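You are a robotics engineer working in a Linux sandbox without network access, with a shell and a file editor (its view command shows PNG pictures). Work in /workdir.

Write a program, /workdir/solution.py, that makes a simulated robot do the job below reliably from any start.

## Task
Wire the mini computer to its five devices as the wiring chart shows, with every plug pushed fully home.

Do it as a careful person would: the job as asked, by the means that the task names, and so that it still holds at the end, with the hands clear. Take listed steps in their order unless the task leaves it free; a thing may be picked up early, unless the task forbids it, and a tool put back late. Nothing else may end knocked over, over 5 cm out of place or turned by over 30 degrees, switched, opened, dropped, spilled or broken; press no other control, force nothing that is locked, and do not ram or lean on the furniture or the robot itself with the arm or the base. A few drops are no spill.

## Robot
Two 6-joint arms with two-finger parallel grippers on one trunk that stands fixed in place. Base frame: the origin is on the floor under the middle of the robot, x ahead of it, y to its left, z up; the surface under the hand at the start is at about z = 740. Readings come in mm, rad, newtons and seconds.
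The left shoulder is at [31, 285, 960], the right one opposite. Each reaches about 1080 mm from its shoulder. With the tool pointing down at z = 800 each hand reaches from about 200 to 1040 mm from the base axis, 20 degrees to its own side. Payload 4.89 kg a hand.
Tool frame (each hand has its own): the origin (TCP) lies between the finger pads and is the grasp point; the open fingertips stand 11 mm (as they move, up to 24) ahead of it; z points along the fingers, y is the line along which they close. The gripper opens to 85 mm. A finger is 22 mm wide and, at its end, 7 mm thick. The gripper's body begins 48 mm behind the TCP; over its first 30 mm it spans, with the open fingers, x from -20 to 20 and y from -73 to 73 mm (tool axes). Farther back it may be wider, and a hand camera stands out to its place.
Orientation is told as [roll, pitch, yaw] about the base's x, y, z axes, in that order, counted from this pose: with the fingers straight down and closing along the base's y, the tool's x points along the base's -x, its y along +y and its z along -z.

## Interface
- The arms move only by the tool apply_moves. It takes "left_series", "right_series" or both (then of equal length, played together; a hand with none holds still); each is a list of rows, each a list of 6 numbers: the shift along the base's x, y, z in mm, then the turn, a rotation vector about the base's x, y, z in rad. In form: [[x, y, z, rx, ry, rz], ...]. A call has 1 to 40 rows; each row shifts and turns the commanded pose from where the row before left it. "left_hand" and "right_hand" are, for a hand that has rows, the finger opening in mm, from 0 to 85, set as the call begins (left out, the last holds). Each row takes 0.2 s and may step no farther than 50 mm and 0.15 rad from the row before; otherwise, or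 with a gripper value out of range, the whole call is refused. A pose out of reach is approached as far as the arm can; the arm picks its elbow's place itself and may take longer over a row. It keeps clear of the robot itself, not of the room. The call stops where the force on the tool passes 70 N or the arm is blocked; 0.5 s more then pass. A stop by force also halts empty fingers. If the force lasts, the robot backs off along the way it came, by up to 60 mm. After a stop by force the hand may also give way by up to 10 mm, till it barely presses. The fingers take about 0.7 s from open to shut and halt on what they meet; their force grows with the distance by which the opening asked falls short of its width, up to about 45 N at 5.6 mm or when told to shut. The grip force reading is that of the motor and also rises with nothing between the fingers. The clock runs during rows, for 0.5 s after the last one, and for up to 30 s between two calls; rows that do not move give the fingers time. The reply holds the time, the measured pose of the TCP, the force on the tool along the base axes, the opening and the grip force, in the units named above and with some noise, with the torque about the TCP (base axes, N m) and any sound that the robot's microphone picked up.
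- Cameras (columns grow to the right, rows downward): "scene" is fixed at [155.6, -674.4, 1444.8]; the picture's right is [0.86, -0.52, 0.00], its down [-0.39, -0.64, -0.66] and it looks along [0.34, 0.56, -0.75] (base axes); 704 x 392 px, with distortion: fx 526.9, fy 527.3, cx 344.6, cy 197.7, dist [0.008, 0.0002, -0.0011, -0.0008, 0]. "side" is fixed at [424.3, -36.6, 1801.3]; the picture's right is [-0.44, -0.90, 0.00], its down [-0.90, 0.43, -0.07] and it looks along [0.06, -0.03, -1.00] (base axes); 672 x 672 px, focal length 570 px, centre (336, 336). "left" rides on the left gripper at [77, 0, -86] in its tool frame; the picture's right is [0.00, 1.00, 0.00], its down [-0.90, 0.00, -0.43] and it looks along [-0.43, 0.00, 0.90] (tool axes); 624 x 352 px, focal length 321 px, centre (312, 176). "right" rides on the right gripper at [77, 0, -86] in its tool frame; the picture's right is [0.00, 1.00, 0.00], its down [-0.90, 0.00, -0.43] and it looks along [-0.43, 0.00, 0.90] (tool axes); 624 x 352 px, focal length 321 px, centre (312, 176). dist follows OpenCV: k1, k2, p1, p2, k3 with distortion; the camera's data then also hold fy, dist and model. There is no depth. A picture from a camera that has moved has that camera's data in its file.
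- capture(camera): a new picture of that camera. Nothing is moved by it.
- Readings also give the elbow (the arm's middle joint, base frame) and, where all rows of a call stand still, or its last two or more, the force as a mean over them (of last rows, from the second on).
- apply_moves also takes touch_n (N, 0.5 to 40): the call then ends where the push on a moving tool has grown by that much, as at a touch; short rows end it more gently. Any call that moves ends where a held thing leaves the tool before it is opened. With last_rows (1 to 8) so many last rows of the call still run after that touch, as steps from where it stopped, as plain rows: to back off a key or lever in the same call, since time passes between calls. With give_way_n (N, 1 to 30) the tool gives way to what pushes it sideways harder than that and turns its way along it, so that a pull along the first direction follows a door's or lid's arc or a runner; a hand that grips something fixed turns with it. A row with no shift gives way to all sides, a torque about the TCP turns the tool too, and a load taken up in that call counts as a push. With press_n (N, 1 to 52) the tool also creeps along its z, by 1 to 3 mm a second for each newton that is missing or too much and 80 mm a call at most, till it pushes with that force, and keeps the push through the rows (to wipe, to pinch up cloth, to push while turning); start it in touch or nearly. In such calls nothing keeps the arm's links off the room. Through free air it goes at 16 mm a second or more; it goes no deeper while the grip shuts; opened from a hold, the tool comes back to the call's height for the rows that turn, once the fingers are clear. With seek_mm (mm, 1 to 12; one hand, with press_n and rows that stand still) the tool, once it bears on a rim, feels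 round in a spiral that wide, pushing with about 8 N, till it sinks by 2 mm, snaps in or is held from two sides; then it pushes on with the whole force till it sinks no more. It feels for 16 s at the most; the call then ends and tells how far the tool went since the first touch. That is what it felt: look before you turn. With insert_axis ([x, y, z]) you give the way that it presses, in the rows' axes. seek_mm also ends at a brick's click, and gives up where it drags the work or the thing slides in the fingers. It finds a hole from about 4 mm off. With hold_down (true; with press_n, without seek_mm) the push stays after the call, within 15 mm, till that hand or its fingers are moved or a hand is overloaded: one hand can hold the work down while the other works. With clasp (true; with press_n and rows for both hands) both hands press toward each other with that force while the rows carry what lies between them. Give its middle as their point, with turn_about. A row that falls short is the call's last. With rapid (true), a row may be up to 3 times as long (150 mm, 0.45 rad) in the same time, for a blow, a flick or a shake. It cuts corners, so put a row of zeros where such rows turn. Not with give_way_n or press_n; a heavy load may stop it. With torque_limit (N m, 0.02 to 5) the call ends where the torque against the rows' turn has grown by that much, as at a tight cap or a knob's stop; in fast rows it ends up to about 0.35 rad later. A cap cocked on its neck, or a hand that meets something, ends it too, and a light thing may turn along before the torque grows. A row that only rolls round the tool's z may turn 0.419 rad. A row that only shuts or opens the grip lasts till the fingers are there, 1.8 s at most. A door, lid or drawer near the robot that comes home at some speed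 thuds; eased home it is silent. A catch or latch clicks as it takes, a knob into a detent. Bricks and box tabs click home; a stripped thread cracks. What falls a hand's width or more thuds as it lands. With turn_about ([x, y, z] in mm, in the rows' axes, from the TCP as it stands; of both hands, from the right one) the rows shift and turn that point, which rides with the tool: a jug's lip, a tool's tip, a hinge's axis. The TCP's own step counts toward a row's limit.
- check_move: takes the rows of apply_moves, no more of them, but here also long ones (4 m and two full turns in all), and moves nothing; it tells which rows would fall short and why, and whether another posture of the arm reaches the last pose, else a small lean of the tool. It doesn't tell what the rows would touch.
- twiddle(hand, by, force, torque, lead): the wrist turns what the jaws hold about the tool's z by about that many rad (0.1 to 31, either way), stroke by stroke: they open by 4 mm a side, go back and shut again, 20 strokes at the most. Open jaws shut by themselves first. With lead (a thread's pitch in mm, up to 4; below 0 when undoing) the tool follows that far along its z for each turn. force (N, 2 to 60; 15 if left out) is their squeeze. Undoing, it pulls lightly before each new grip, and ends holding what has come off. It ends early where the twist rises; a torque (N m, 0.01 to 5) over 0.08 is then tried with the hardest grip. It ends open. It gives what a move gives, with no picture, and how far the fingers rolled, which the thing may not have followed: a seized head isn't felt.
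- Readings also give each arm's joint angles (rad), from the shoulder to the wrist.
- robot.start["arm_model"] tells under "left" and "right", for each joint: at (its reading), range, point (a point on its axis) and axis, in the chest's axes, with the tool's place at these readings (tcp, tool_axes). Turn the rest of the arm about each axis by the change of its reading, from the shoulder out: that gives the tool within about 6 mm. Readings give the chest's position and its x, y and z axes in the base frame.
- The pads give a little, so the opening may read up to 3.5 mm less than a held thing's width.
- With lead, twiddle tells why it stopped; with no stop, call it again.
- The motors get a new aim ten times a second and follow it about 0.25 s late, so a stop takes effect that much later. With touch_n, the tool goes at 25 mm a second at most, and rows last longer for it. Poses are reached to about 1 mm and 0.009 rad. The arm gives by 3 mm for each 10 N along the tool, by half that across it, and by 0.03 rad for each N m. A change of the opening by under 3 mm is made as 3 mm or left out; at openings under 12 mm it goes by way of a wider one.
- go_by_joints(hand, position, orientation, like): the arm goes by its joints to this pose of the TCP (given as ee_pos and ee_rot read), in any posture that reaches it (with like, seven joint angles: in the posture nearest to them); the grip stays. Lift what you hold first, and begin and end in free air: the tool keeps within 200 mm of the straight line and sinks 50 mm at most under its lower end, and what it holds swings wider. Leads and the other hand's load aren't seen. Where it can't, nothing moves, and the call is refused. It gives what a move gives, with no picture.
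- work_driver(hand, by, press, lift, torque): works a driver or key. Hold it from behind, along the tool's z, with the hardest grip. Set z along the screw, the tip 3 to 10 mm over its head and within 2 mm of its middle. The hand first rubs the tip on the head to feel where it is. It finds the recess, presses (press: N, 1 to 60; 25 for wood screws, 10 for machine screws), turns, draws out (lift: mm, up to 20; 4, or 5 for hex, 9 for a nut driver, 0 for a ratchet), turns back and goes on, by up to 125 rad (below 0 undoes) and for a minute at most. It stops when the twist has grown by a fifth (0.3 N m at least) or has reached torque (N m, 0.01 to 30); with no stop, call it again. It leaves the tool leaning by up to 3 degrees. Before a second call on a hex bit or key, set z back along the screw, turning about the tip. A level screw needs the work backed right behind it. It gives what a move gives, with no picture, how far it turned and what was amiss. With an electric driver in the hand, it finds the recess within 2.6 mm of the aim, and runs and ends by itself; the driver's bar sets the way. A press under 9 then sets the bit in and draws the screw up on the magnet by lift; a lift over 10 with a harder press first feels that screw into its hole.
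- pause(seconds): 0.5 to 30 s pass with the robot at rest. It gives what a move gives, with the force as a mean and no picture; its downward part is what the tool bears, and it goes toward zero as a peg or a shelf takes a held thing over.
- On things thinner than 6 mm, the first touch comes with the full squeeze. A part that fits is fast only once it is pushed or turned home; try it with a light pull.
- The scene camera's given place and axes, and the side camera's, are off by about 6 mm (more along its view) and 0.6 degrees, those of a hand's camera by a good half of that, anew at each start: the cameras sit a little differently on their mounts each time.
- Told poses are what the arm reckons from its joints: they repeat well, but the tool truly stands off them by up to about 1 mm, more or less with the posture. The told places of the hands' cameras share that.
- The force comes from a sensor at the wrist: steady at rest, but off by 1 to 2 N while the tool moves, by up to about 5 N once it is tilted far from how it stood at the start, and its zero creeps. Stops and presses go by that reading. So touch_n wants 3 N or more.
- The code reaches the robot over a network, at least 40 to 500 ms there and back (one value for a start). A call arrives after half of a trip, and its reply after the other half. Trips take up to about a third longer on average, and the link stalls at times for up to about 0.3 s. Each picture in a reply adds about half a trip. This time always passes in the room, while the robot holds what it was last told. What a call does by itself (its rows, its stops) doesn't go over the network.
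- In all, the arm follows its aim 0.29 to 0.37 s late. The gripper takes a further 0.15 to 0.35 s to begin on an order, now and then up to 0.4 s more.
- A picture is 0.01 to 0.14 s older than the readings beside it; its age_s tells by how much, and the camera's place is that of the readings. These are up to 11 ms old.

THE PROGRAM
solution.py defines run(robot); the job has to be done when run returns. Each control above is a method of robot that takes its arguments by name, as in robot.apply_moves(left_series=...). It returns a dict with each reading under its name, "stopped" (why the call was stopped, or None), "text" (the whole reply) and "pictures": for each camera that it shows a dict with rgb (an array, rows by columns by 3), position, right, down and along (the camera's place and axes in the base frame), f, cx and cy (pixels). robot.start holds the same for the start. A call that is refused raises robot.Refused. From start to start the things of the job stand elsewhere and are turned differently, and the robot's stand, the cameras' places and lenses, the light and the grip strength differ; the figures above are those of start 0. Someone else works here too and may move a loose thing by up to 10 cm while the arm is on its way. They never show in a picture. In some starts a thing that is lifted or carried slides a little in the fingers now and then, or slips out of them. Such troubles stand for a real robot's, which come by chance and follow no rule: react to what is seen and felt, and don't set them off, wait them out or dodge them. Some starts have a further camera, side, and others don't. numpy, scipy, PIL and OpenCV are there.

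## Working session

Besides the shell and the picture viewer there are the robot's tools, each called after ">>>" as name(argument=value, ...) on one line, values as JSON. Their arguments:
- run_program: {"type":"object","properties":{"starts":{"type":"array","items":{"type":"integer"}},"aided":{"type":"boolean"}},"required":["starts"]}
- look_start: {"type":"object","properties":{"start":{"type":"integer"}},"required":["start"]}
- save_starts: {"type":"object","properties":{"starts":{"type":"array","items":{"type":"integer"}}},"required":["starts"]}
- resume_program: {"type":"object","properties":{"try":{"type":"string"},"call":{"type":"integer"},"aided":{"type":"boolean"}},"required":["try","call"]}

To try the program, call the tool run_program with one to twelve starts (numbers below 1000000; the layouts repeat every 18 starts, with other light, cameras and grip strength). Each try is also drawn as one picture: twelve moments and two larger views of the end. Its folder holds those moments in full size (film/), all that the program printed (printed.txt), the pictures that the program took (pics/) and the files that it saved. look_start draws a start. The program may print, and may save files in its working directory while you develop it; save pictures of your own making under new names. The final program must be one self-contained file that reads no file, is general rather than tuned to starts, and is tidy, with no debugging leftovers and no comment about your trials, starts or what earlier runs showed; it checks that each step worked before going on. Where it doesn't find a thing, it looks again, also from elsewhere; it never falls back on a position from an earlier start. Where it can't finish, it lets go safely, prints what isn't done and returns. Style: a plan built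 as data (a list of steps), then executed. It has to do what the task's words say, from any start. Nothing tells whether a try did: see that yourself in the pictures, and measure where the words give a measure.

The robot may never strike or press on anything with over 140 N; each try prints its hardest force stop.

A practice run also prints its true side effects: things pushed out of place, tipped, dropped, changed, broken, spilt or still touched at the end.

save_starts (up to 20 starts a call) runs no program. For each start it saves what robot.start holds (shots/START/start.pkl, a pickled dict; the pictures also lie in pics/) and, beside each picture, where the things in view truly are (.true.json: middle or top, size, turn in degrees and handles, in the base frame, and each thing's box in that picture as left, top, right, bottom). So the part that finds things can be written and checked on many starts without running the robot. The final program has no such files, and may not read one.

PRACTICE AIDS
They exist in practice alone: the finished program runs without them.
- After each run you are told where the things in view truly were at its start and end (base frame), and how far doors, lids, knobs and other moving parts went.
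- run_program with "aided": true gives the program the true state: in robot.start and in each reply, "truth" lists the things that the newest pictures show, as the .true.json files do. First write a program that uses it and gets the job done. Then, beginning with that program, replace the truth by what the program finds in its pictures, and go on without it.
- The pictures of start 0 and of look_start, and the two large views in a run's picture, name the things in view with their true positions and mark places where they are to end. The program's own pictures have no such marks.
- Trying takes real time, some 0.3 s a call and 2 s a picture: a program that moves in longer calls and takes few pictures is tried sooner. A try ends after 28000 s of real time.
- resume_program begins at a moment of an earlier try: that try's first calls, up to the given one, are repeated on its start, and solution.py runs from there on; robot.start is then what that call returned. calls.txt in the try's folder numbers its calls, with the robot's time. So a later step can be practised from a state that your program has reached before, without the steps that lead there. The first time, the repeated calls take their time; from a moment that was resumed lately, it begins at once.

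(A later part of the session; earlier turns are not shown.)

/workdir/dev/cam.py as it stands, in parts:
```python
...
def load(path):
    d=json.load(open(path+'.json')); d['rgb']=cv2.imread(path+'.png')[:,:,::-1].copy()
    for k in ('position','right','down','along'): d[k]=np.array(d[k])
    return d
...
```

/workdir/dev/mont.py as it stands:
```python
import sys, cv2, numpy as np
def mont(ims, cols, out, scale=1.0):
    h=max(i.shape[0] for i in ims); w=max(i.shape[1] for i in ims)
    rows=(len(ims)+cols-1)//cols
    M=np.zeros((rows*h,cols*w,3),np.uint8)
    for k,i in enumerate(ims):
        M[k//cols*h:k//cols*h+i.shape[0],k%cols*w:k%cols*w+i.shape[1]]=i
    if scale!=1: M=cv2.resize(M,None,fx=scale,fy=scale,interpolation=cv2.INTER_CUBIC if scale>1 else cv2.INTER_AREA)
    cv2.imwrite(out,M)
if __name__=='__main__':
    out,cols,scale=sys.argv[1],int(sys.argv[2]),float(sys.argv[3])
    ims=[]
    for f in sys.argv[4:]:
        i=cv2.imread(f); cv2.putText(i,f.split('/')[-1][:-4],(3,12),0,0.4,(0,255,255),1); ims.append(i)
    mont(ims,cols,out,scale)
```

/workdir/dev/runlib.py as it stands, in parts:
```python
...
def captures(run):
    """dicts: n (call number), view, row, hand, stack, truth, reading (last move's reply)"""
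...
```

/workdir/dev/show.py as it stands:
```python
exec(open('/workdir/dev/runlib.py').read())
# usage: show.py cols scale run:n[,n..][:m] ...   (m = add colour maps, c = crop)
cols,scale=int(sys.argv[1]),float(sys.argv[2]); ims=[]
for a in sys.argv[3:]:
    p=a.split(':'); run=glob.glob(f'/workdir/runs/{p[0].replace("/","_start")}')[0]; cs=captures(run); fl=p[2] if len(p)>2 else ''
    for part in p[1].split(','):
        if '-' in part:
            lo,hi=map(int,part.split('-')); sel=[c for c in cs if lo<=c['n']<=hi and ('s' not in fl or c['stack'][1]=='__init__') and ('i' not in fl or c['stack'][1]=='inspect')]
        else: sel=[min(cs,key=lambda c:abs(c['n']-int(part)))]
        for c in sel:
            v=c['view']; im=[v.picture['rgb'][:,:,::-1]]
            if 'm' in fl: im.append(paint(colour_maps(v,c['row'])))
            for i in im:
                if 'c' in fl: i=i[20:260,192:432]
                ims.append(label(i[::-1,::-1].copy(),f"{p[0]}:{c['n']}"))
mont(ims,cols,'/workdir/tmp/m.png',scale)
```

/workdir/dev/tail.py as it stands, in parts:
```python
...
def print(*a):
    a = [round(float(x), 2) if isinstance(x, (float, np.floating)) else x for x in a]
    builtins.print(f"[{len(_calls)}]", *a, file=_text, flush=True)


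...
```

```bash
cd /workdir && cat > dev/calls.py <<'E'
import sys,pickle,glob,numpy as np
np.set_printoptions(precision=1,suppress=True,linewidth=220)
for a in sys.argv[1:]:
    r,rng=a.split(':'); run=glob.glob(f'/workdir/runs/{r.replace("/","_start")}')[0]
    C=pickle.load(open(f'{run}/calls.pkl','rb')); lo,hi=map(int,rng.split('-'))
    for n in range(lo,hi+1):
        c=C[n-1]; A=c['args']; R=c['reply']
        st=[f for f in c['stack'] if f not in ('play','<genexpr>','move')][:2]
        if c['name']!='apply_moves': print(n,c['name'],st); continue
        h='left' if 'left_series' in A else 'right'
        s=np.array(A[h+'_series'])
        o={k:v for k,v in A.items() if 'series' not in k and k!='insert_axis'}
        print(n,'<'.join(st),len(s),s[:,:3].sum(0),o,'| pos',np.array(R[h+'_ee_pos']),'F',np.array(R[h+'_force']),'op',R[h+'_opening'],'ff',R[h+'_finger_force'],R.get('heard') or '', (R['stopped'] or '')[:50])
E
python3 dev/calls.py 012/40:196-203 012/40:211-231; tail -30 runs/012_start40/printed.txt; ls runs/012_start40
```

```text
196 insert<insert 2 [ 7.7 -0.1 -0.1] {} | pos [511.8 -99.8 795.4] F [-0.2  0.3 -0.1] op 10.8 ff 38.2  
197 insert<insert 17 [23.9 -0.2  0.1] {'touch_n': 4} | pos [ 520.6 -100.   795.1] F [-0.5  0.5 -0.4] op 10.8 ff 38.8  stopped in row 9 (right hand): the force on the to
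198 press<insert 7 [0. 0. 0.] {'press_n': 14} | pos [528.9 -99.9 795.5] F [-11.5   0.1   2. ] op 10.8 ff 38.7  
199 press<press_home 7 [0. 0. 0.] {'press_n': 28} | pos [533.9 -99.9 795.7] F [-27.6   0.4   4. ] op 10.8 ff 39.0 snap 
200 press<press_home 7 [0. 0. 0.] {'press_n': 28} | pos [534.9 -99.9 795.5] F [-26.3  -0.5   3.7] op 10.8 ff 38.4  
201 press<press_home 7 [0. 0. 0.] {'press_n': 1} | pos [534.1 -99.9 795.3] F [-0.5  2.  -0.3] op 10.8 ff 38.8  
202 grip<let_go 4 [0. 0. 0.] {'right_hand': 19.8} | pos [ 534.1 -100.   795.3] F [-0.4  1.7  0.4] op 19.6 ff 0.0  
203 let_go<handle_plug 6 [-15.    0.   44.8] {'touch_n': 6} | pos [519.3 -99.9 840.6] F [0.5 1.  0.4] op 19.6 ff 0.1  
211 travel<pick 8 [-41.3  -7.3 -67.4] {'right_hand': 18.0} | pos [ 452.4 -346.3  822.4] F [0.2 0.4 0.6] op 17.6 ff 0.1  
212 pick<handle_plug 14 [  0.2   0.4 -55.1] {'touch_n': 4} | pos [ 452.7 -346.4  767.6] F [0.5 1.5 1.2] op 17.6 ff 0.0  
213 grip<pick 4 [0. 0. 0.] {'right_hand': 0.0} | pos [ 452.7 -346.4  767.8] F [0.3 2.1 1.1] op 10.8 ff 39.3  
214 carry<insert 16 [50.6 36.5 28.4] {'touch_n': 9} | pos [ 502.7 -309.9  796.3] F [-0.7  0.5  0.8] op 10.8 ff 38.4  
215 capture ['look', 'spy_look']
216 insert<insert 3 [ 8.6 -0.  -0.1] {} | pos [ 511.4 -310.   796.1] F [-1.2  0.9 -0.4] op 10.8 ff 38.8  
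217 insert<insert 17 [23.9  0.1  0.1] {'touch_n': 4} | pos [ 524.6 -309.6  795.8] F [ 2.   0.9 -0.4] op 10.8 ff 38.2  stopped in row 12 (right hand): the force on the t
218 press<insert 7 [0. 0. 0.] {'press_n': 14} | pos [ 529.1 -309.6  796. ] F [-12.2  -0.1   2.2] op 10.8 ff 38.8  
219 press<press_home 7 [0. 0. 0.] {'press_n': 28} | pos [ 531.3 -309.7  795. ] F [-27.1  -0.2   3.6] op 10.8 ff 39.1  
220 press<press_home 7 [0. 0. 0.] {'press_n': 40} | pos [ 536.9 -309.6  794.3] F [-38.2  -1.2   3.7] op 10.8 ff 38.5  
221 press<press_home 7 [0. 0. 0.] {'press_n': 1} | pos [ 536.1 -309.8  794. ] F [-0.3 -0.5 -6.2] op 10.8 ff 39.0  
222 grip<let_go 4 [0. 0. 0.] {'right_hand': 19.8} | pos [ 535.7 -309.7  794.2] F [-2.9 -0.2 -0.1] op 19.6 ff 0.0  
223 let_go<handle_plug 6 [-15.    0.   45.9] {'touch_n': 6} | pos [ 520.8 -310.2  840.3] F [-0.9 -2.  -3. ] op 19.6 ff 0.1  
224 travel<__init__ 6 [11.6  0.3 49.7] {'right_hand': 85.0} | pos [ 533.1 -309.2  891.3] F [ 0.4  1.1 -0.4] op 85.1 ff 0.1  
225 capture ['look', '__init__']
226 travel<push_home 6 [-30.1  -0.7 -53.6] {'right_hand': 15.0} | pos [ 503.7 -310.6  837.9] F [0.4 1.  0.7] op 15.1 ff 0.0  
227 push_home<confirm 12 [ -0.7   0.7 -45.2] {'touch_n': 6} | pos [ 501.7 -309.2  797.2] F [-2.3  0.3  3.4] op 15.1 ff 0.1  stopped in row 12 (right hand): the force on the t
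228 grip<let_go 4 [0. 0. 0.] {'right_hand': 24.1} | pos [ 502.2 -308.7  796.7] F [-1.4  1.4  1.8] op 23.9 ff 0.0  
229 let_go<push_home 6 [-15.    0.   43.4] {'touch_n': 6} | pos [ 487.3 -308.7  839.8] F [ 0.1  0.9 -0.9] op 23.9 ff 0.0  
230 travel<__init__ 6 [45.1 -1.2 50.2] {'right_hand': 85.0} | pos [ 532.6 -310.   890.4] F [ 0.4  0.4 -1.3] op 85.1 ff 0.0  
231 capture ['look', '__init__']
5 setbacks; 4 lays; 10 probes; [444] Not done: green lead at the speaker [444] real 1100 sim 877.8 914.6
calls.pkl
calls.txt
film
film.png
log.txt
pics
printed.txt
solution.py
```

```bash
cd /workdir && python3 - <<'E'
import pickle
C=pickle.load(open('runs/012_start40/calls.pkl','rb'))
for n in (205,215,225,231,377,383,439):
    for t in C[n-1]['reply'].get('truth',[]):
        if 'speaker' in t['name'] or 'green' in t['name']: print(n,t)
for n in (218,219,220,221): print(C[n-1]['reply']['text'][:900],'\n')
E
```

```text
205 {'name': 'green sound lead', 'centre': [396.0, -213.0, 749.0], 'corners': [[323.0, -245.0, 742.0], [439.0, -340.0, 745.0], [519.0, -100.0, 774.0], [500.0, -103.0, 772.0]], 'top_z': 774.0}
205 {'name': 'green sound plug', 'centre': [543.0, -100.0, 774.0], 'size': [11.0, 11.0, 52.0], 'yaw': -90.0, 'tilt': 91, 'foot_top_z': [768.0, 780.0]}
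205 {'name': 'green sound plug', 'centre': [462.0, -349.0, 746.0], 'size': [11.0, 11.0, 52.0], 'yaw': -112.0, 'tilt': 90, 'foot_top_z': [740.0, 752.0]}
215 {'name': 'green sound lead', 'centre': [417.0, -219.0, 757.0], 'corners': [[348.0, -267.0, 745.0], [488.0, -310.0, 774.0], [519.0, -100.0, 774.0], [492.0, -107.0, 771.0]], 'top_z': 774.0}
215 {'name': 'green sound plug', 'centre': [543.0, -100.0, 774.0], 'size': [11.0, 11.0, 52.0], 'yaw': -89.0, 'tilt': 90, 'foot_top_z': [768.0, 780.0]}
215 {'name': 'green sound plug', 'centre': [512.0, -310.0, 774.0], 'size': [11.0, 11.0, 52.0], 'yaw': -91.0, 'tilt': 90, 'foot_top_z': [768.0, 780.0]}
225 {'name': 'green sound lead', 'centre': [431.0, -222.0, 758.0], 'corners': [[371.0, -205.0, 743.0], [368.0, -270.0, 745.0], [516.0, -310.0, 773.0], [519.0, -100.0, 774.0]], 'top_z': 774.0}
225 {'name': 'green sound plug', 'centre': [543.0, -100.0, 774.0], 'size': [11.0, 11.0, 52.0], 'yaw': -90.0, 'tilt': 90, 'foot_top_z': [768.0, 780.0]}
225 {'name': 'green sound plug', 'centre': [540.0, -310.0, 774.0], 'size': [11.0, 11.0, 52.0], 'yaw': -90.0, 'tilt': 91, 'foot_top_z': [767.0, 780.0]}
231 {'name': 'green sound lead', 'centre': [431.0, -222.0, 757.0], 'corners': [[371.0, -205.0, 742.0], [368.0, -270.0, 745.0], [516.0, -310.0, 772.0], [519.0, -100.0, 774.0]], 'top_z': 774.0}
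231 {'name': 'green sound plug', 'centre': [543.0, -100.0, 774.0], 'size': [11.0, 11.0, 52.0], 'yaw': -90.0, 'tilt': 90, 'foot_top_z': [768.0, 780.0]}
231 {'name': 'green sound plug', 'centre': [540.0, -310.0, 773.0], 'size': [11.0, 11.0, 52.0], 'yaw': -90.0, 'tilt': 92, 'foot_top_z': [767.0, 780.0]}
377 {'name': 'green sound lead', 'centre': [431.0, -222.0, 758.0], 'corners': [[371.0, -205.0, 743.0], [368.0, -270.0, 745.0], [516.0, -310.0, 773.0], [519.0, -100.0, 774.0]], 'top_z': 774.0}
377 {'name': 'green sound plug', 'centre': [543.0, -100.0, 774.0], 'size': [11.0, 11.0, 52.0], 'yaw': -90.0, 'tilt': 90, 'foot_top_z': [768.0, 780.0]}
377 {'name': 'green sound plug', 'centre': [540.0, -310.0, 773.0], 'size': [11.0, 11.0, 52.0], 'yaw': -90.0, 'tilt': 91, 'foot_top_z': [767.0, 780.0]}
383 {'name': 'green sound lead', 'centre': [431.0, -222.0, 757.0], 'corners': [[371.0, -205.0, 742.0], [368.0, -270.0, 745.0], [516.0, -310.0, 773.0], [519.0, -100.0, 774.0]], 'top_z': 774.0}
383 {'name': 'green sound plug', 'centre': [543.0, -100.0, 774.0], 'size': [11.0, 11.0, 52.0], 'yaw': -90.0, 'tilt': 90, 'foot_top_z': [768.0, 780.0]}
383 {'name': 'green sound plug', 'centre': [540.0, -310.0, 773.0], 'size': [11.0, 11.0, 52.0], 'yaw': -90.0, 'tilt': 92, 'foot_top_z': [767.0, 780.0]}
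439 {'name': 'green sound lead', 'centre': [431.0, -222.0, 757.0], 'corners': [[371.0, -205.0, 742.0], [368.0, -270.0, 745.0], [516.0, -310.0, 773.0], [519.0, -100.0, 774.0]], 'top_z': 774.0}
439 {'name': 'green sound plug', 'centre': [543.0, -100.0, 774.0], 'size': [11.0, 11.0, 52.0], 'yaw': -90.0, 'tilt': 90, 'foot_top_z': [768.0, 780.0]}
439 {'name': 'green sound plug', 'centre': [540.0, -310.0, 773.0], 'size': [11.0, 11.0, 52.0], 'yaw': -90.0, 'tilt': 92, 'foot_top_z': [767.0, 780.0]}
time: 446.5
left_ee_pos: [449.5, 599.8, 1029.8]
left_ee_rot: [-0.002, -0.007, -0.003]
left_force: [-0.9, -0.1, -0.4]
left_mean force: [-0.77, -0.03, -0.62]
left_moment: [0.01, -0.13, 0.0]
left_opening: 84.8
left_finger_force: 0.0
left_joint angles: [-0.754, -0.166, 0.0, 2.016, 1.854, 1.566, -0.757]
left_elbow: [13.2, 367.1, 1378.9]
right_ee_pos: [529.1, -309.6, 796.0]
right_ee_rot: [-0.009, -0.257, 0.003]
right_force: [-12.2, -0.1, 2.2]
right_mean force: [-8.98, 0.01, 2.08]
right_moment: [-0.13, -0.01, -0.07]
right_opening: 10.8
right_finger_force: 38.8
right_joint angles: [-0.054, 0.339, 0.0, 2.372, 2.965, 1.564, -0.056]
right_elbow: [201.2, -420.8, 1360.9]
right joints allow a turn about the tool's z of: [2.967, -2.967]
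chest position: [-0.2, -0.1, 959.8]
chest axes: [[1.0, 0.0, 0.0003], [0.0, 1.0, 0.0], [-0.0003, 0.0, 1.0]] 

time: 448.7
left_ee_pos: [449.1, 599.9, 1030.2]
left_ee_rot: [-0.002, -0.007, -0.003]
left_force: [-0.6, 0.0, -0.7]
left_mean force: [-0.75, -0.02, -0.57]
left_moment: [0.0, -0.09, 0.0]
left_opening: 84.8
left_finger_force: 0.0
left_joint angles: [-0.754, -0.166, 0.0, 2.016, 1.854, 1.566, -0.757]
left_elbow: [13.2, 367.1, 1378.9]
right_ee_pos: [531.3, -309.7, 795.0]
right_ee_rot: [-0.007, -0.236, 0.003]
right_force: [-27.1, -0.2, 3.6]
right_mean force: [-23.42, -0.66, 3.43]
right_moment: [-0.08, 0.41, -0.1]
right_opening: 10.8
right_finger_force: 39.1
right_joint angles: [-0.054, 0.342, 0.0, 2.353, 2.93, 1.566, -0.054]
right_elbow: [203.1, -421.1, 1359.9]
right joints allow a turn about the tool's z of: [2.967, -2.967]
chest position: [-0.6, 0.1, 960.0]
chest axes: [[1.0, 0.0, 0.0007], [0.0, 1.0, 0.0], [-0.0007, 0.0, 1.0]] 

time: 450.8
left_ee_pos: [448.8, 599.9, 1030.3]
left_ee_rot: [-0.002, -0.007, -0.003]
left_force: [-0.7, 0.0, -0.6]
left_mean force: [-0.78, 0.02, -0.57]
left_moment: [0.01, -0.1, 0.01]
left_opening: 84.8
left_finger_force: 0.1
left_joint angles: [-0.754, -0.166, 0.0, 2.016, 1.854, 1.566, -0.757]
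left_elbow: [13.2, 367.1, 1378.9]
right_ee_pos: [536.9, -309.6, 794.3]
right_ee_rot: [-0.009, -0.227, 0.003]
right_force: [-38.2, -1.2, 3.7]
right_mean force: [-33.42, -1.31, 3.64]
right_moment: [-0.21, 0.55, -0.1]
right_opening: 10.8
right_finger_force: 38.5
right_joint angles: [-0.051, 0.351, 0.0, 2.332, 2.909, 1.569, -0.052]
right_elbow: [205.9, -421.0, 1359.1]
right joints allow a turn about the tool's z of: [2.967, -2.967]
chest position: [-0.8, 0.1, 960.0]
chest axes: [[1.0, 0.0, 0.0009], [0.0, 1.0, 0.0], [-0.0009, 0.0, 1.0]] 

time: 452.9
left_ee_pos: [450.0, 599.9, 1029.7]
left_ee_rot: [-0.002, -0.007, -0.003]
left_force: [-0.9, 0.0, -0.1]
left_mean force: [-0.87, 0.08, -0.35]
left_moment: [0.0, -0.11, 0.0]
left_opening: 84.8
left_finger_force: 0.0
left_joint angles: [-0.754, -0.166, 0.0, 2.016, 1.854, 1.566, -0.757]
left_elbow: [13.2, 367.1, 1378.9]
right_ee_pos: [536.1, -309.8, 794.0]
right_ee_rot: [-0.007, -0.258, 0.002]
right_force: [-0.3, -0.5, -6.2]
right_mean force: [-6.98, -1.19, -3.63]
right_moment: [0.07, 0.12, -0.03]
right_opening: 10.8
right_finger_force: 39.0
right_joint angles: [-0.054, 0.354, 0.0, 2.358, 2.971, 1.564, -0.054]
right_elbow: [207.0, -420.8, 1359.0]
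right joints allow a turn about the tool's z of: [2.967, -2.967]
chest position: [0.2, -0.1, 960.1]
chest axes: [[1.0, 0.0, -0.0001], [0.0, 1.0, 0.0001], [0.0001, -0.0001, 1.0]] 
```

```bash
cd /workdir && for d in runs/01[0-2]*; do python3 - $d <<'E'
import sys,re
L=open(sys.argv[1]+'/log.txt').read().splitlines()
out=[];cur=[]
for l in L:
    if ' probe ' in l: cur=['14T' if l.endswith('True') else '14']
    m=re.search(r'press (\d+) ([\d.]+) (\w+)',l)
    if m: cur.append(m[1]+m[3][0])
    m=re.search(r"(seated|not home) \((\w+), '(\w+)",l)
    if m: out.append((m[2],cur[-1] if cur else '?'));cur=[]
print(sys.argv[1][5:],' '.join(f'{a[:3]}:{b}' for a,b in sorted(out)))
E
done
```

```text
010_start1 bla:28T bla:28T blu:28T blu:28T gre:28T gre:28T red:28T red:28T whi:28T whi:28T
010_start11 bla:28T bla:28T blu:28T blu:28T gre:28T gre:28T red:28T red:28T whi:28T whi:28T
010_start13 bla:28T bla:? blu:28T blu:28T gre:28T gre:28T red:28T red:28T whi:28T whi:28T
010_start14 
010_start16 bla:28T bla:28T blu:28T blu:28T gre:28T gre:28T red:28T red:28T whi:28T whi:28T
010_start17 bla:28T bla:28T gre:28T red:28T red:28T whi:28T whi:28T
010_start2 bla:28T bla:? blu:28T blu:28T gre:28T gre:28T red:28T red:28T whi:28T whi:28T
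010_start4 blu:28T blu:28T gre:28T gre:28T red:28T red:28T whi:28T whi:28T
010_start5 bla:28T bla:28T blu:28T blu:28T gre:28T gre:? whi:28T whi:28T
010_start7 bla:28T bla:? blu:28T blu:28T gre:28T gre:28T red:28T red:52T whi:28T whi:28T
010_start8 bla:28T bla:28T gre:28T gre:28T red:28T red:28T whi:28T whi:28T
010_start9 blu:28T blu:28T gre:28T gre:28T red:28T whi:28T whi:?
011_start14 bla:28T bla:28T blu:28T blu:40T gre:28T gre:28T red:28T red:28T whi:28T whi:28T
011_start5 bla:28T bla:28T blu:14T blu:28T gre:14T gre:28T red:14T red:28T whi:28T whi:28T
012_start36 bla:14T bla:28T blu:14T blu:28T gre:28T gre:28T red:28T red:28T whi:28T whi:28T
012_start39 bla:28T bla:28T blu:28T blu:28T gre:28T gre:40T red:28T red:28T whi:28T whi:28T
012_start40 bla:14T bla:28T blu:28T blu:28T gre:28T gre:40F red:28T red:28T whi:28T whi:28T
012_start42 bla:14T bla:28T blu:28T blu:28T gre:28T gre:28T red:28T red:28T whi:28T whi:28T
012_start43 bla:28T bla:28T blu:28T blu:28T gre:28T gre:40T red:28T red:28T whi:28T whi:28T
012_start44 bla:28T bla:28T blu:28T blu:28T gre:14T gre:28T red:28T red:28T whi:28T whi:28T
012_start45 bla:28T bla:28T blu:28T blu:28T gre:28T gre:28T red:28T red:28T whi:28T whi:28T
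012_start46 bla:28T bla:28T blu:28T blu:28T gre:28T gre:28T red:28T red:28T whi:28T whi:28T
012_start47 bla:14T bla:28T blu:28T blu:28T gre:28T gre:28T red:28T red:28T whi:14T whi:28T
012_start48 bla:14T blu:28T blu:28T gre:28T gre:50F red:28T red:28T whi:28T whi:28T whi:28T whi:28T whi:40F whi:40F
012_start51 bla:28T bla:28T blu:28T blu:28T gre:28T gre:40T red:28T red:28T whi:28T whi:28T
012_start53 bla:28T bla:28T blu:28T blu:28T gre:28T gre:28T red:28T red:28T whi:28T whi:28T
```

```bash
cd /workdir && python3 - <<'E'
import pickle,glob,numpy as np
np.set_printoptions(precision=1,suppress=True,linewidth=220)
for run in sorted(glob.glob('runs/01[12]*')):
    C=pickle.load(open(run+'/calls.pkl','rb'))
    for n,c in enumerate(C):
        if 'hold' in c and c['hold'][0]=='green':
            col,front,sock=c['hold']
            s=''
            h='right'
            for d in C[n+1:n+9]:
                if d['name']!='apply_moves': break
                R=d['reply']
                if 'press_n' in d['args'] or 'touch_n' in d['args']:
                    if d['stack'][1]=='let_go' or d['stack'][2]=='let_go' : break
                    s+=f" | {d['args'].get('press_n','t')}:{R[h+'_ee_pos'][0]-sock[0]:.1f} z{R[h+'_ee_pos'][2]:.1f} F{R[h+'_force'][0]:.0f}{'*' if R.get('heard') else ''}"
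            print(run[-7:],int(sock[1]),'ff',d['reply'].get('right_finger_force'),s)
E
```

```text
start14 0 ff 0.0  | t:-34.5 z795.9 F-0 | 14:-27.0 z796.2 F-10 | 28:-21.5 z796.5 F-28* | 1:-22.0 z796.2 F-4 | t:-36.4 z839.1 F0
start14 -209 ff 0.0  | t:-32.1 z796.3 F2 | 14:-27.2 z796.6 F-13 | 28:-22.4 z796.6 F-28* | 1:-22.9 z796.3 F-4 | t:-36.8 z840.2 F0
_start5 -49 ff 0.1  | t:-30.2 z796.2 F1 | 14:-25.4 z796.5 F-12 | 28:-20.4 z796.1 F-28* | 1:-21.1 z795.9 F-2 | t:-35.4 z839.3 F1
_start5 -259 ff None  | t:-30.9 z795.4 F2 | 14:-22.9 z795.5 F-8* | 1:-23.0 z795.4 F-1 | t:-38.2 z839.8 F1
start36 -99 ff 0.1  | t:-31.4 z795.5 F1 | 14:-26.4 z796.2 F-11 | 28:-20.8 z795.7 F-28* | 28:-20.8 z795.8 F-27 | 1:-21.3 z795.7 F-3 | t:-35.1 z839.9 F-0
start36 -309 ff 0.0  | t:-33.2 z795.6 F0 | 14:-27.7 z795.9 F-12 | 28:-21.7 z795.9 F-28* | 28:-21.6 z795.9 F-28 | 1:-22.2 z795.4 F-0 | t:-36.7 z839.0 F0
start39 -49 ff 0.0  | t:-32.0 z795.0 F0 | 14:-27.0 z795.2 F-13 | 28:-24.7 z794.5 F-28 | 40:-16.0 z794.1 F-36* | 40:-15.9 z794.2 F-38 | 1:-16.3 z793.7 F-2
start39 -259 ff 0.2  | t:-35.4 z794.4 F-2 | 14:-28.8 z795.4 F-10 | 28:-22.3 z795.1 F-26* | 28:-22.1 z795.1 F-28 | 1:-22.6 z794.4 F-1 | t:-38.1 z840.5 F-1
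start40 -100 ff 0.1  | t:-34.4 z795.1 F-0 | 14:-26.1 z795.5 F-12 | 28:-21.1 z795.7 F-28* | 28:-20.1 z795.5 F-26 | 1:-20.9 z795.3 F-0 | t:-35.7 z840.6 F0
start40 -309 ff 0.1  | t:-30.0 z795.8 F2 | 14:-25.5 z796.0 F-12 | 28:-23.3 z795.0 F-27 | 40:-17.7 z794.3 F-38 | 1:-18.5 z794.0 F-0 | t:-33.8 z840.3 F-1
start42 -50 ff 0.0  | t:-31.4 z796.1 F2 | 14:-26.2 z795.8 F-13 | 28:-21.1 z795.2 F-27* | 28:-20.9 z795.2 F-28 | 1:-21.4 z795.0 F-2 | t:-35.6 z840.1 F1
start42 -260 ff 0.2  | t:-31.4 z796.2 F2 | 14:-26.4 z796.2 F-12 | 28:-20.3 z795.8 F-27* | 28:-19.7 z795.7 F-26 | 1:-20.4 z795.0 F-2 | t:-34.5 z840.2 F1
start43 -99 ff 0.0  | t:-31.8 z798.4 F0 | 14:-27.4 z798.1 F-13 | 28:-21.8 z797.3 F-28* | 28:-21.8 z797.3 F-28 | 1:-22.6 z797.4 F-1 | t:-37.0 z839.8 F-0
start43 -310 ff 0.1  | t:-32.1 z795.9 F1 | 14:-27.6 z796.2 F-12 | 28:-25.1 z795.1 F-28 | 40:-16.2 z794.9 F-35* | 40:-16.1 z795.0 F-37 | 1:-16.6 z794.4 F-2
start44 -49 ff 0.0  | t:-27.2 z795.9 F2 | 14:-22.1 z795.9 F-12* | 28:-21.0 z795.8 F-27 | 1:-21.5 z795.5 F-0 | t:-36.2 z840.0 F-1
start44 -259 ff 0.1  | t:-34.5 z795.1 F-1 | 14:-27.3 z795.5 F-9 | 28:-20.7 z795.5 F-29* | 28:-20.4 z795.4 F-26 | 1:-20.9 z794.9 F0 | t:-36.5 z839.9 F-0
start45 -50 ff 0.1  | t:-31.9 z795.6 F-0 | 14:-27.3 z796.0 F-13 | 28:-21.1 z795.8 F-27* | 28:-20.7 z795.7 F-27 | 1:-21.2 z795.5 F-1 | t:-35.4 z839.2 F-0
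start45 -260 ff 0.0  | t:-31.3 z795.9 F3 | 14:-26.8 z796.3 F-13 | 28:-21.5 z795.2 F-27* | 28:-21.5 z795.2 F-28 | 1:-22.0 z795.0 F-5 | t:-36.4 z840.8 F0
start46 -49 ff 0.0  | t:-29.8 z797.5 F2 | 14:-25.3 z797.7 F-12 | 28:-20.4 z797.2 F-27* | 28:-19.7 z796.8 F-27 | 1:-20.4 z797.0 F-1 | t:-35.1 z841.1 F0
start46 -259 ff 0.0  | t:-31.9 z796.4 F0 | 14:-27.8 z796.6 F-12 | 28:-22.0 z796.5 F-28* | 28:-21.9 z796.5 F-28 | 1:-22.2 z795.7 F-1 | t:-37.0 z841.0 F-1
start47 -1 ff 0.1  | t:-32.4 z795.6 F0 | 14:-28.1 z795.8 F-13 | 28:-21.7 z795.5 F-25* | 28:-21.3 z795.5 F-27 | 1:-21.7 z795.4 F-2 | t:-36.3 z840.0 F0
start47 -211 ff 0.0  | t:-32.2 z794.9 F1 | 14:-27.2 z795.4 F-14 | 28:-21.3 z795.3 F-25* | 28:-21.1 z795.2 F-28 | 1:-21.6 z794.4 F-2 | t:-36.9 z840.0 F0
start48 0 ff 0.0  | t:-30.7 z796.5 F3 | 14:-26.1 z796.5 F-12 | 28:-21.3 z796.4 F-28* | 28:-21.1 z796.4 F-27 | 1:-21.7 z796.2 F-3 | t:-36.0 z839.8 F0
start48 -210 ff 0.0  | t:-32.1 z795.3 F1 | 14:-26.9 z795.6 F-12 | 28:-20.8 z795.4 F-27* | 28:-20.7 z795.4 F-28 | 1:-21.3 z794.9 F-1 | t:-36.1 z840.0 F0
start51 48 ff 0.1  | t:-32.4 z796.4 F-1 | 14:-28.4 z796.6 F-13 | 28:-23.6 z795.2 F-22* | 28:-21.8 z795.3 F-28 | 1:-22.6 z795.3 F1 | t:-37.8 z841.0 F-2
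start51 -161 ff 0.1  | t:-32.4 z795.5 F-2 | 14:-28.6 z795.7 F-8 | 28:-25.3 z794.7 F-26 | 40:-16.3 z794.0 F-32* | 40:-15.8 z794.1 F-39 | 1:-16.5 z793.7 F-1
start53 0 ff 0.1  | t:-28.1 z797.8 F0 | 14:-24.7 z798.0 F-12 | 28:-21.4 z798.0 F-27* | 28:-21.2 z797.9 F-30 | 1:-21.8 z797.8 F-2 | t:-37.6 z839.8 F-2
start53 -209 ff 0.0  | t:-30.6 z795.8 F-2 | 14:-26.5 z796.1 F-12 | 28:-20.1 z795.3 F-25* | 28:-19.9 z795.3 F-28 | 1:-20.4 z795.0 F-1 | t:-36.1 z840.5 F-1
```

```bash
cd /workdir && cat > dev/lg.sh <<'E'
#!/bin/bash
# compact log: lg.sh 012/39
f=/workdir/runs/${1/\//_start}/log.txt
sed 's/stopped in row \([0-9]*\) ([a-z]* hand): the force on the tool changed by.*/touch row \1/; s/  */ /g' $f | grep -v "press again\|press 28.*True\|seat (.*score 0.[6-9]\|true-believed\|probe \[0. 0.\]\|left \[\|right \[" | cut -c1-150
E
chmod +x dev/lg.sh; dev/lg.sh 012/47 | grep -v "opening\|short"
```

```text
[50] survey [<red [398.5 53.9 746.1] 8deg 0.92>, <red [408.8 -29.4 746.1] 9deg 0.51>]
[52] inspect <red [409.9 -29.3 746.1] 6deg 0.60> clutter [77, 76]
[53] grip 0 tilt 15.0 turn 0.0
[68] seated (red, 'screen')
[70] survey [<red [474.8 -77.7 746.1] 44deg 0.92>]
[72] inspect <red [475. -77. 746.1] 45deg 0.95> clutter [0, 0, 0, 0, 0, 0, 0]
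[73] grip 0 tilt 15.0 turn 0.0
[88] seated (red, 'computer')
[90] survey [<white [520.6 31.1 745.6] 41deg 0.87>]
[92] survey []
[94] survey []
[96] survey [<white [ 531.5 -223.4 745.6] 30deg 0.87>, <white [521.7 35.5 745.6] 46deg 0.75>]
[98] inspect <white [516.6 27.5 745.6] 40deg 0.77> clutter [64, 11, 15, 47, 93]
[99] grip 1 tilt 10.0 turn 0.0
[101] stop: pick<handle_plug touch row 14
[103] lay ready <white [494.4 -53.2 745.6] 16deg 1.00> lift 6
[109] survey [<white [518.9 -41. 745.6] 9deg 0.90>]
[111] survey []
[113] survey []
[115] survey [<white [ 531.7 -223.7 745.6] 31deg 0.87>, <white [519.1 -37.9 745.6] 15deg 0.73>]
[117] inspect <white [518.7 -41.1 745.6] 8deg 0.94> clutter [0, 0, 0, 0, 57, 66, 25]
[118] grip 0 tilt 15.0 turn 0.0
[132] seated (white, 'computer')
[134] survey []
[136] survey []
[138] survey []
[140] survey [<white [ 532. -224. 745.6] 31deg 0.88>]
[142] inspect <white [ 532.3 -223.8 745.6] 31deg 0.85> clutter [0, 0, 0, 27, 72, 115, 93]
[143] grip 1 tilt 25.0 turn 0.0
[147] lay ready <white [ 494.3 -221.2 745.6] 12deg 1.00> lift 6
[153] survey []
[155] survey []
[157] survey []
[159] survey [<white [ 530.9 -226.4 745.6] 14deg 0.90>]
[161] inspect <white [ 531.4 -226.6 745.6] 15deg 0.90> clutter [0, 0, 0, 0, 13, 80, 77]
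[162] grip 0 tilt 15.0 turn 0.0
[164] stop: pick<handle_plug touch row 13
[164] white lead: something is in the fingers' way
[168] survey []
[170] survey []
[172] survey []
[174] survey [<white [ 530.6 -226.1 745.6] 15deg 0.87>]
[176] inspect <white [ 531.3 -226.6 745.6] 15deg 0.86> clutter [0, 0, 0, 1, 13, 77, 77]
[177] grip 0 tilt 15.0 turn 0.0
[179] stop: pick<handle_plug touch row 13
[179] white lead: something is in the fingers' way
[183] survey []
[185] survey []
[187] survey []
[189] survey [<white [ 531. -226. 745.6] 15deg 0.86>]
[191] inspect <white [ 531.6 -226.4 745.6] 15deg 0.88> clutter [0, 0, 0, 0, 12, 77, 76]
[192] grip 2 tilt 0.0 turn 6.0
[196] lay ready <white [ 494.3 -213.2 745.6] 6deg 1.00> lift 6
[202] survey []
[204] survey []
[206] survey []
[208] survey [<white [ 531.2 -205.2 745.6] 21deg 0.85>]
[210] inspect <white [ 531.2 -206. 745.6] 19deg 0.87> clutter [0, 0, 0, 0, 0, 0, 73]
[211] grip 0 tilt 25.0 turn 0.0
[215] lay ready <white [ 494.3 -213.2 745.6] 8deg 1.00> lift 6
[221] survey []
[223] survey []
[225] survey []
[227] survey [<white [ 531. -210. 745.6] 18deg 0.83>]
[229] inspect <white [ 531.4 -210.5 745.6] 16deg 0.86> clutter [0, 0, 0, 0, 0, 6, 77]
[230] grip 3 tilt 0.0 turn 18.0
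[234] lay ready <white [ 494.3 -213.2 745.6] 7deg 1.00> lift 6
[238] stop: let_go<lay_ready touch row 9
[240] stop: let_go<lay_ready touch row 3
[242] survey [<white [ 506.5 -229.8 745.6] -2deg 0.76>]
[244] inspect <white [ 505.5 -227.6 745.6] 0deg 0.86> clutter [0, 0, 0, 1, 27, 56, 69]
[245] grip 0 tilt 15.0 turn 0.0
[260] seated (white, 'disk')
[262] survey [<green [ 478.7 -351.2 745.6] -16deg 0.93>, <green [ 499.1 -269.6 745.6] -15deg 0.93>]
[264] inspect <green [ 500.4 -269.8 745.6] -15deg 0.85> clutter [44, 85]
[265] grip 0 tilt 15.0 turn 0.0
[267] stop: pick<handle_plug touch row 11
[267] green lead: something is in the fingers' way
[271] survey [<green [ 499.9 -269.8 745.6] -15deg 0.92>, <green [ 478.9 -351.2 745.6] -15deg 0.92>]
[273] inspect <green [ 500.8 -269.6 745.6] -15deg 0.91> clutter [32, 70]
[274] grip 0 tilt 15.0 turn 0.0
[276] stop: pick<handle_plug touch row 11
[276] green lead: something is in the fingers' way
[280] survey [<green [ 479.3 -351.3 745.6] -15deg 0.93>, <green [ 500.3 -270. 745.6] -15deg 0.92>]
[282] inspect <green [ 500.5 -270. 745.6] -15deg 0.94> clutter [22, 60, 72]
[283] grip 0 tilt 15.0 turn 0.0
[285] stop: pick<handle_plug touch row 12
[285] green lead: something is in the fingers' way
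[289] survey [<green [ 500.1 -270. 745.6] -15deg 0.92>, <green [ 479. -351.3 745.6] -15deg 0.92>]
[291] inspect <green [ 500.5 -269.8 745.6] -15deg 0.95> clutter [6, 47, 57, 72, 52, 18, 2]
[292] grip 6 tilt 0.0 turn -3.0
[296] lay ready <green [ 494.3 -238.1 745.6] -6deg 1.00> lift 50
[302] survey [<green [ 485.1 -268.4 745.6] -29deg 0.94>, <green [ 479.1 -351.8 745.6] -16deg 0.93>]
[304] inspect <green [ 486. -268.2 745.6] -31deg 0.86> clutter [53, 74]
[305] grip 1 tilt 0.0 turn 0.0
[309] lay ready <green [ 486.3 -222.1 745.6] -12deg 1.00> lift 6
[315] survey [<green [ 478.7 -351.4 745.6] -16deg 0.93>, <green [ 485.2 -224.4 745.6] -12deg 0.92>]
[317] inspect <green [ 485.5 -224. 745.6] -12deg 0.95> clutter [0, 18, 23, 54, 62, 29, 0]
[318] grip 0 tilt 15.0 turn 0.0
[333] seated (green, 'computer')
[335] survey [<green [ 484.5 -351.1 745.6] -58deg 0.92>]
[337] inspect <green [ 484.8 -350.8 745.6] -58deg 0.96> clutter [0, 0, 0, 0, 0, 0, 0]
[338] grip 0 tilt 15.0 turn 0.0
[353] seated (green, 'speaker')
[356] survey [<black [430.4 138.7 745.9] -23deg 0.89>, <black [462.3 215.7 745.9] -23deg 0.89>]
[358] inspect <black [430.3 139.1 745.9] -24deg 0.88> clutter [0, 0, 0, 0, 0, 0, 0]
[359] grip 0 tilt 15.0 turn 0.0
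[373] seated (black, 'computer')
[375] survey [<black [476.6 225.3 745.9] 7deg 0.91>]
[377] inspect <black [476.9 225.9 745.9] 8deg 0.91> clutter [0, 0, 0, 0, 0, 0, 0]
[378] grip 0 tilt 15.0 turn 0.0
[393] seated (black, 'power supply')
[395] survey [<blue [436.4 264.8 746.4] -12deg 0.91>, <blue [455. 346.5 746.4] -12deg 0.89>]
[397] inspect <blue [436.5 264.4 746.4] -13deg 0.95> clutter [53, 20, 3, 0, 0, 0, 0]
[398] grip 2 tilt 0.0 turn 0.0
[402] lay ready <blue [414.7 268.7 746.4] -5deg 1.00> lift 6
[408] survey [<blue [416.2 268.9 746.4] -5deg 0.90>, <blue [454.8 346.5 746.4] -12deg 0.89>]
[410] inspect <blue [416.3 268.8 746.4] -6deg 0.95> clutter [39, 16, 0, 0, 0, 0, 0]
[411] grip 0 tilt 15.0 turn 0.0
[426] seated (blue, 'computer')
[428] survey [<blue [457.1 341.6 746.4] 44deg 0.89>]
[430] inspect <blue [457.8 341.5 746.4] 44deg 0.93> clutter [0, 0, 0, 0, 0, 0, 0]
[431] grip 0 tilt 15.0 turn 0.0
[446] seated (blue, 'router')
[468] All ten plugs are home.
[468] real 1284 sim 1081.3 1109.7
```

```bash
cd /workdir && python3 dev/show.py 3 1 012/47:50,70,96,109,140,142,159,161,208,242,262,264
```

```text
(no output)
```

View /workdir/tmp/m.png

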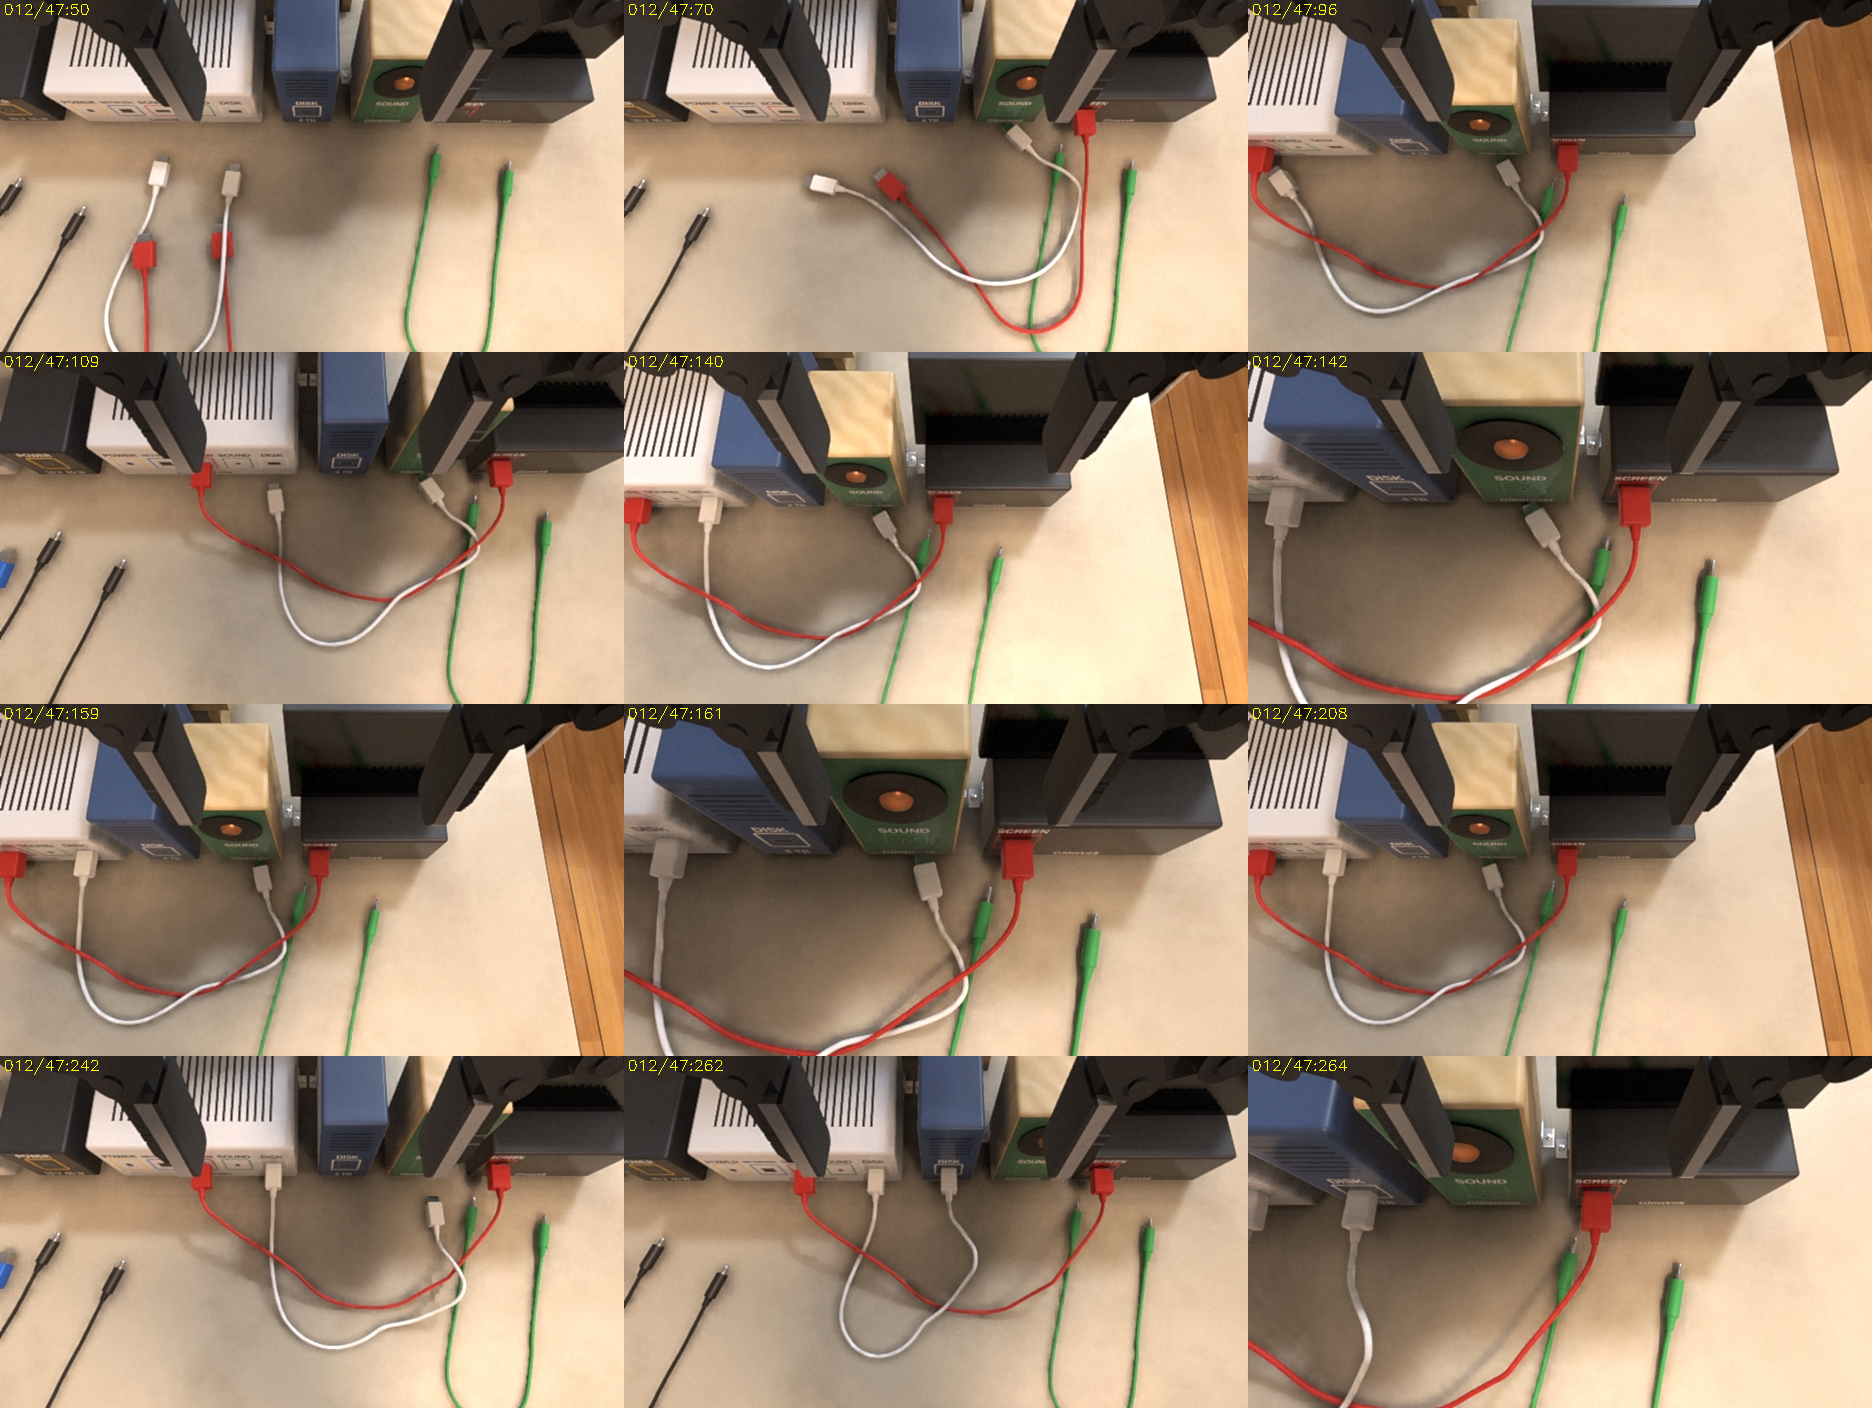

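```bash
cd /workdir && dev/lg.sh 012/48 | grep -v "opening" | head -75; python3 dev/show.py 3 1 012/48:50-262:s >/dev/null; python3 - <<'E'
exec(open('/workdir/dev/runlib.py').read())
print([(c['n'],c['stack'][2]) for c in captures('/workdir/runs/012_start48') if 45<c['n']<300 and c['stack'][2]=='choose_plug'])
E
```

```text
[50] survey [<red [ 394. -122.6 745.7] -31deg 0.94>, <red [437.6 -49.9 745.7] -29deg 0.93>]
[52] inspect <red [ 394.3 -122.7 745.7] -31deg 0.96> clutter [0, 4, 0, 0, 0, 0, 0]
[53] grip 0 tilt 15.0 turn 0.0
[55] short 0.14
[68] seated (red, 'screen')
[70] survey [<red [446.4 -52.6 745.7] 43deg 0.94>]
[72] inspect <red [445.9 -52.5 745.7] 43deg 0.95> clutter [0, 0, 0, 0, 0, 0, 0]
[73] grip 0 tilt 15.0 turn 0.0
[75] short 0.24
[88] seated (red, 'computer')
[90] survey [<white [483. 6. 745.2] -12deg 0.82>, <white [480. 88.9 745.2] -11deg 0.80>]
[92] inspect <white [482.9 5.8 745.2] -12deg 0.86> clutter [59, 64, 0, 0, 0, 0, 0]
[93] grip 2 tilt 0.0 turn 0.0
[95] short 0.06
[97] lay ready <white [422.6 27.8 745.2] -5deg 1.00> lift 6
[103] survey [<white [480.4 89.1 745.2] -10deg 0.81>, <white [421.3 27.1 745.2] -3deg 0.78>]
[105] inspect <white [421.2 26.9 745.2] -4deg 0.81> clutter [0, 11, 0, 0, 0, 0, 0]
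[106] grip 0 tilt 15.0 turn 0.0
[108] short -0.36
[121] seated (white, 'disk')
[123] survey [<white [480.9 91.6 745.2] -9deg 0.89>]
[125] inspect <white [481. 90.8 745.2] -10deg 0.92> clutter [0, 48, 54, 66]
[126] grip 0 tilt 15.0 turn 0.0
[128] short 0.54
[141] seated (white, 'computer')
[143] survey [<green [ 440. -260.2 745.2] -21deg 0.93>, <green [ 468.4 -180.7 745.2] -20deg 0.92>]
[145] inspect <green [ 468.4 -181.1 745.2] -20deg 0.94> clutter [0, 0, 3, 47, 68, 35, 0]
[146] grip 0 tilt 15.0 turn 0.0
[148] short 0.84
[165] press 28 502.9 False
[166] press 50 510.5 False
[171] setback: not home (green, 'computer')
[173] survey [<green [ 447. -268.9 745.2] -33deg 0.93>]
[175] inspect <green [ 447. -268.7 745.2] -33deg 0.94> clutter [0, 0, 0, 0, 0, 0, 0]
[176] grip 0 tilt 15.0 turn 0.0
[178] short 0.14
[191] seated (green, 'speaker')
[194] survey [<black [473.7 226.8 745.6] 25deg 0.81>, <black [514.6 -29.5 745.6] -180deg 0.63>]
[196] inspect <black [474.1 227.5 745.6] 26deg 0.87> clutter [0, 0, 0, 0, 0, 14, 43]
[197] grip 0 tilt 15.0 turn 0.0
[199] short -0.52
[211] seated (black, 'power supply')
[213] survey [<black [417.4 164.4 745.6] 22deg 0.61>]
[215] inspect <black [417.6 164.6 745.6] 23deg 0.60> clutter [205, 114, 111, 108, 87, 80, 80]
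[216] grip 5 tilt 0.0 turn -15.0
[218] short 0.69
[220] lay ready <black [374.8 184.8 745.6] 9deg 1.00> lift 6
[226] survey [<black [519.3 -32.9 745.6] -26deg 0.65>]
[228] inspect <black [518.9 -30.2 745.6] -26deg 0.84> clutter [50, 89, 94, 110, 108, 113, 47]
[229] grip 0 tilt 15.0 turn 0.0
[231] stop: pick<handle_plug touch row 9
[231] short 27.98
[231] black lead: something is in the fingers' way
[235] survey [<black [519. -33. 745.6] -25deg 0.67>]
[237] inspect <black [518.2 -30.1 745.6] -25deg 0.83> clutter [53, 94, 98, 114, 102, 107, 35]
[238] grip 0 tilt 15.0 turn 0.0
[240] stop: pick<handle_plug touch row 9
[240] short 28.08
[240] black lead: something is in the fingers' way
[244] survey [<black [518.6 -32.5 745.6] -26deg 0.69>]
[246] inspect <black [518.1 -30.2 745.6] -25deg 0.83> clutter [57, 96, 101, 115, 99, 102, 35]
[247] grip 6 tilt 0.0 turn -9.0
[249] stop: pick<handle_plug touch row 14
[249] short 4.49
[251] lay ready <black [486.9 72.9 745.6] -10deg 1.00> lift 6
[252] stop: carry<lay_ready touch row 11
[253] stop: lay_ready<handle_plug touch row 3
[255] stop: let_go<lay_ready touch row 8
[257] stop: let_go<lay_ready touch row 3
[261] survey [<black [376.2 77.4 745.6] -19deg 0.52>]
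[263] inspect <black [391.2 71.4 745.6] -15deg 0.51> clutter [58, 0, 0, 0, 0, 0, 0]
[264] grip 1 tilt 0.0 turn 0.0
[266] short 0.69
[268] lay ready <black [366.9 104.8 745.6] -6deg 1.00> lift 6
[274] survey [<black [455.2 13.4 745.6] -51deg 0.75>]
[(50, 'choose_plug'), (70, 'choose_plug'), (90, 'choose_plug'), (103, 'choose_plug'), (123, 'choose_plug'), (143, 'choose_plug'), (173, 'choose_plug'), (194, 'choose_plug'), (213, 'choose_plug'), (226, 'choose_plug'), (235, 'choose_plug'), (244, 'choose_plug'), (261, 'choose_plug'), (274, 'choose_plug'), (287, 'choose_plug')]
```

```bash
cd /workdir && python3 dev/show.py 3 1 012/48:50,90,103,123,125,143,194,213,228
```

```text
(no output)
```

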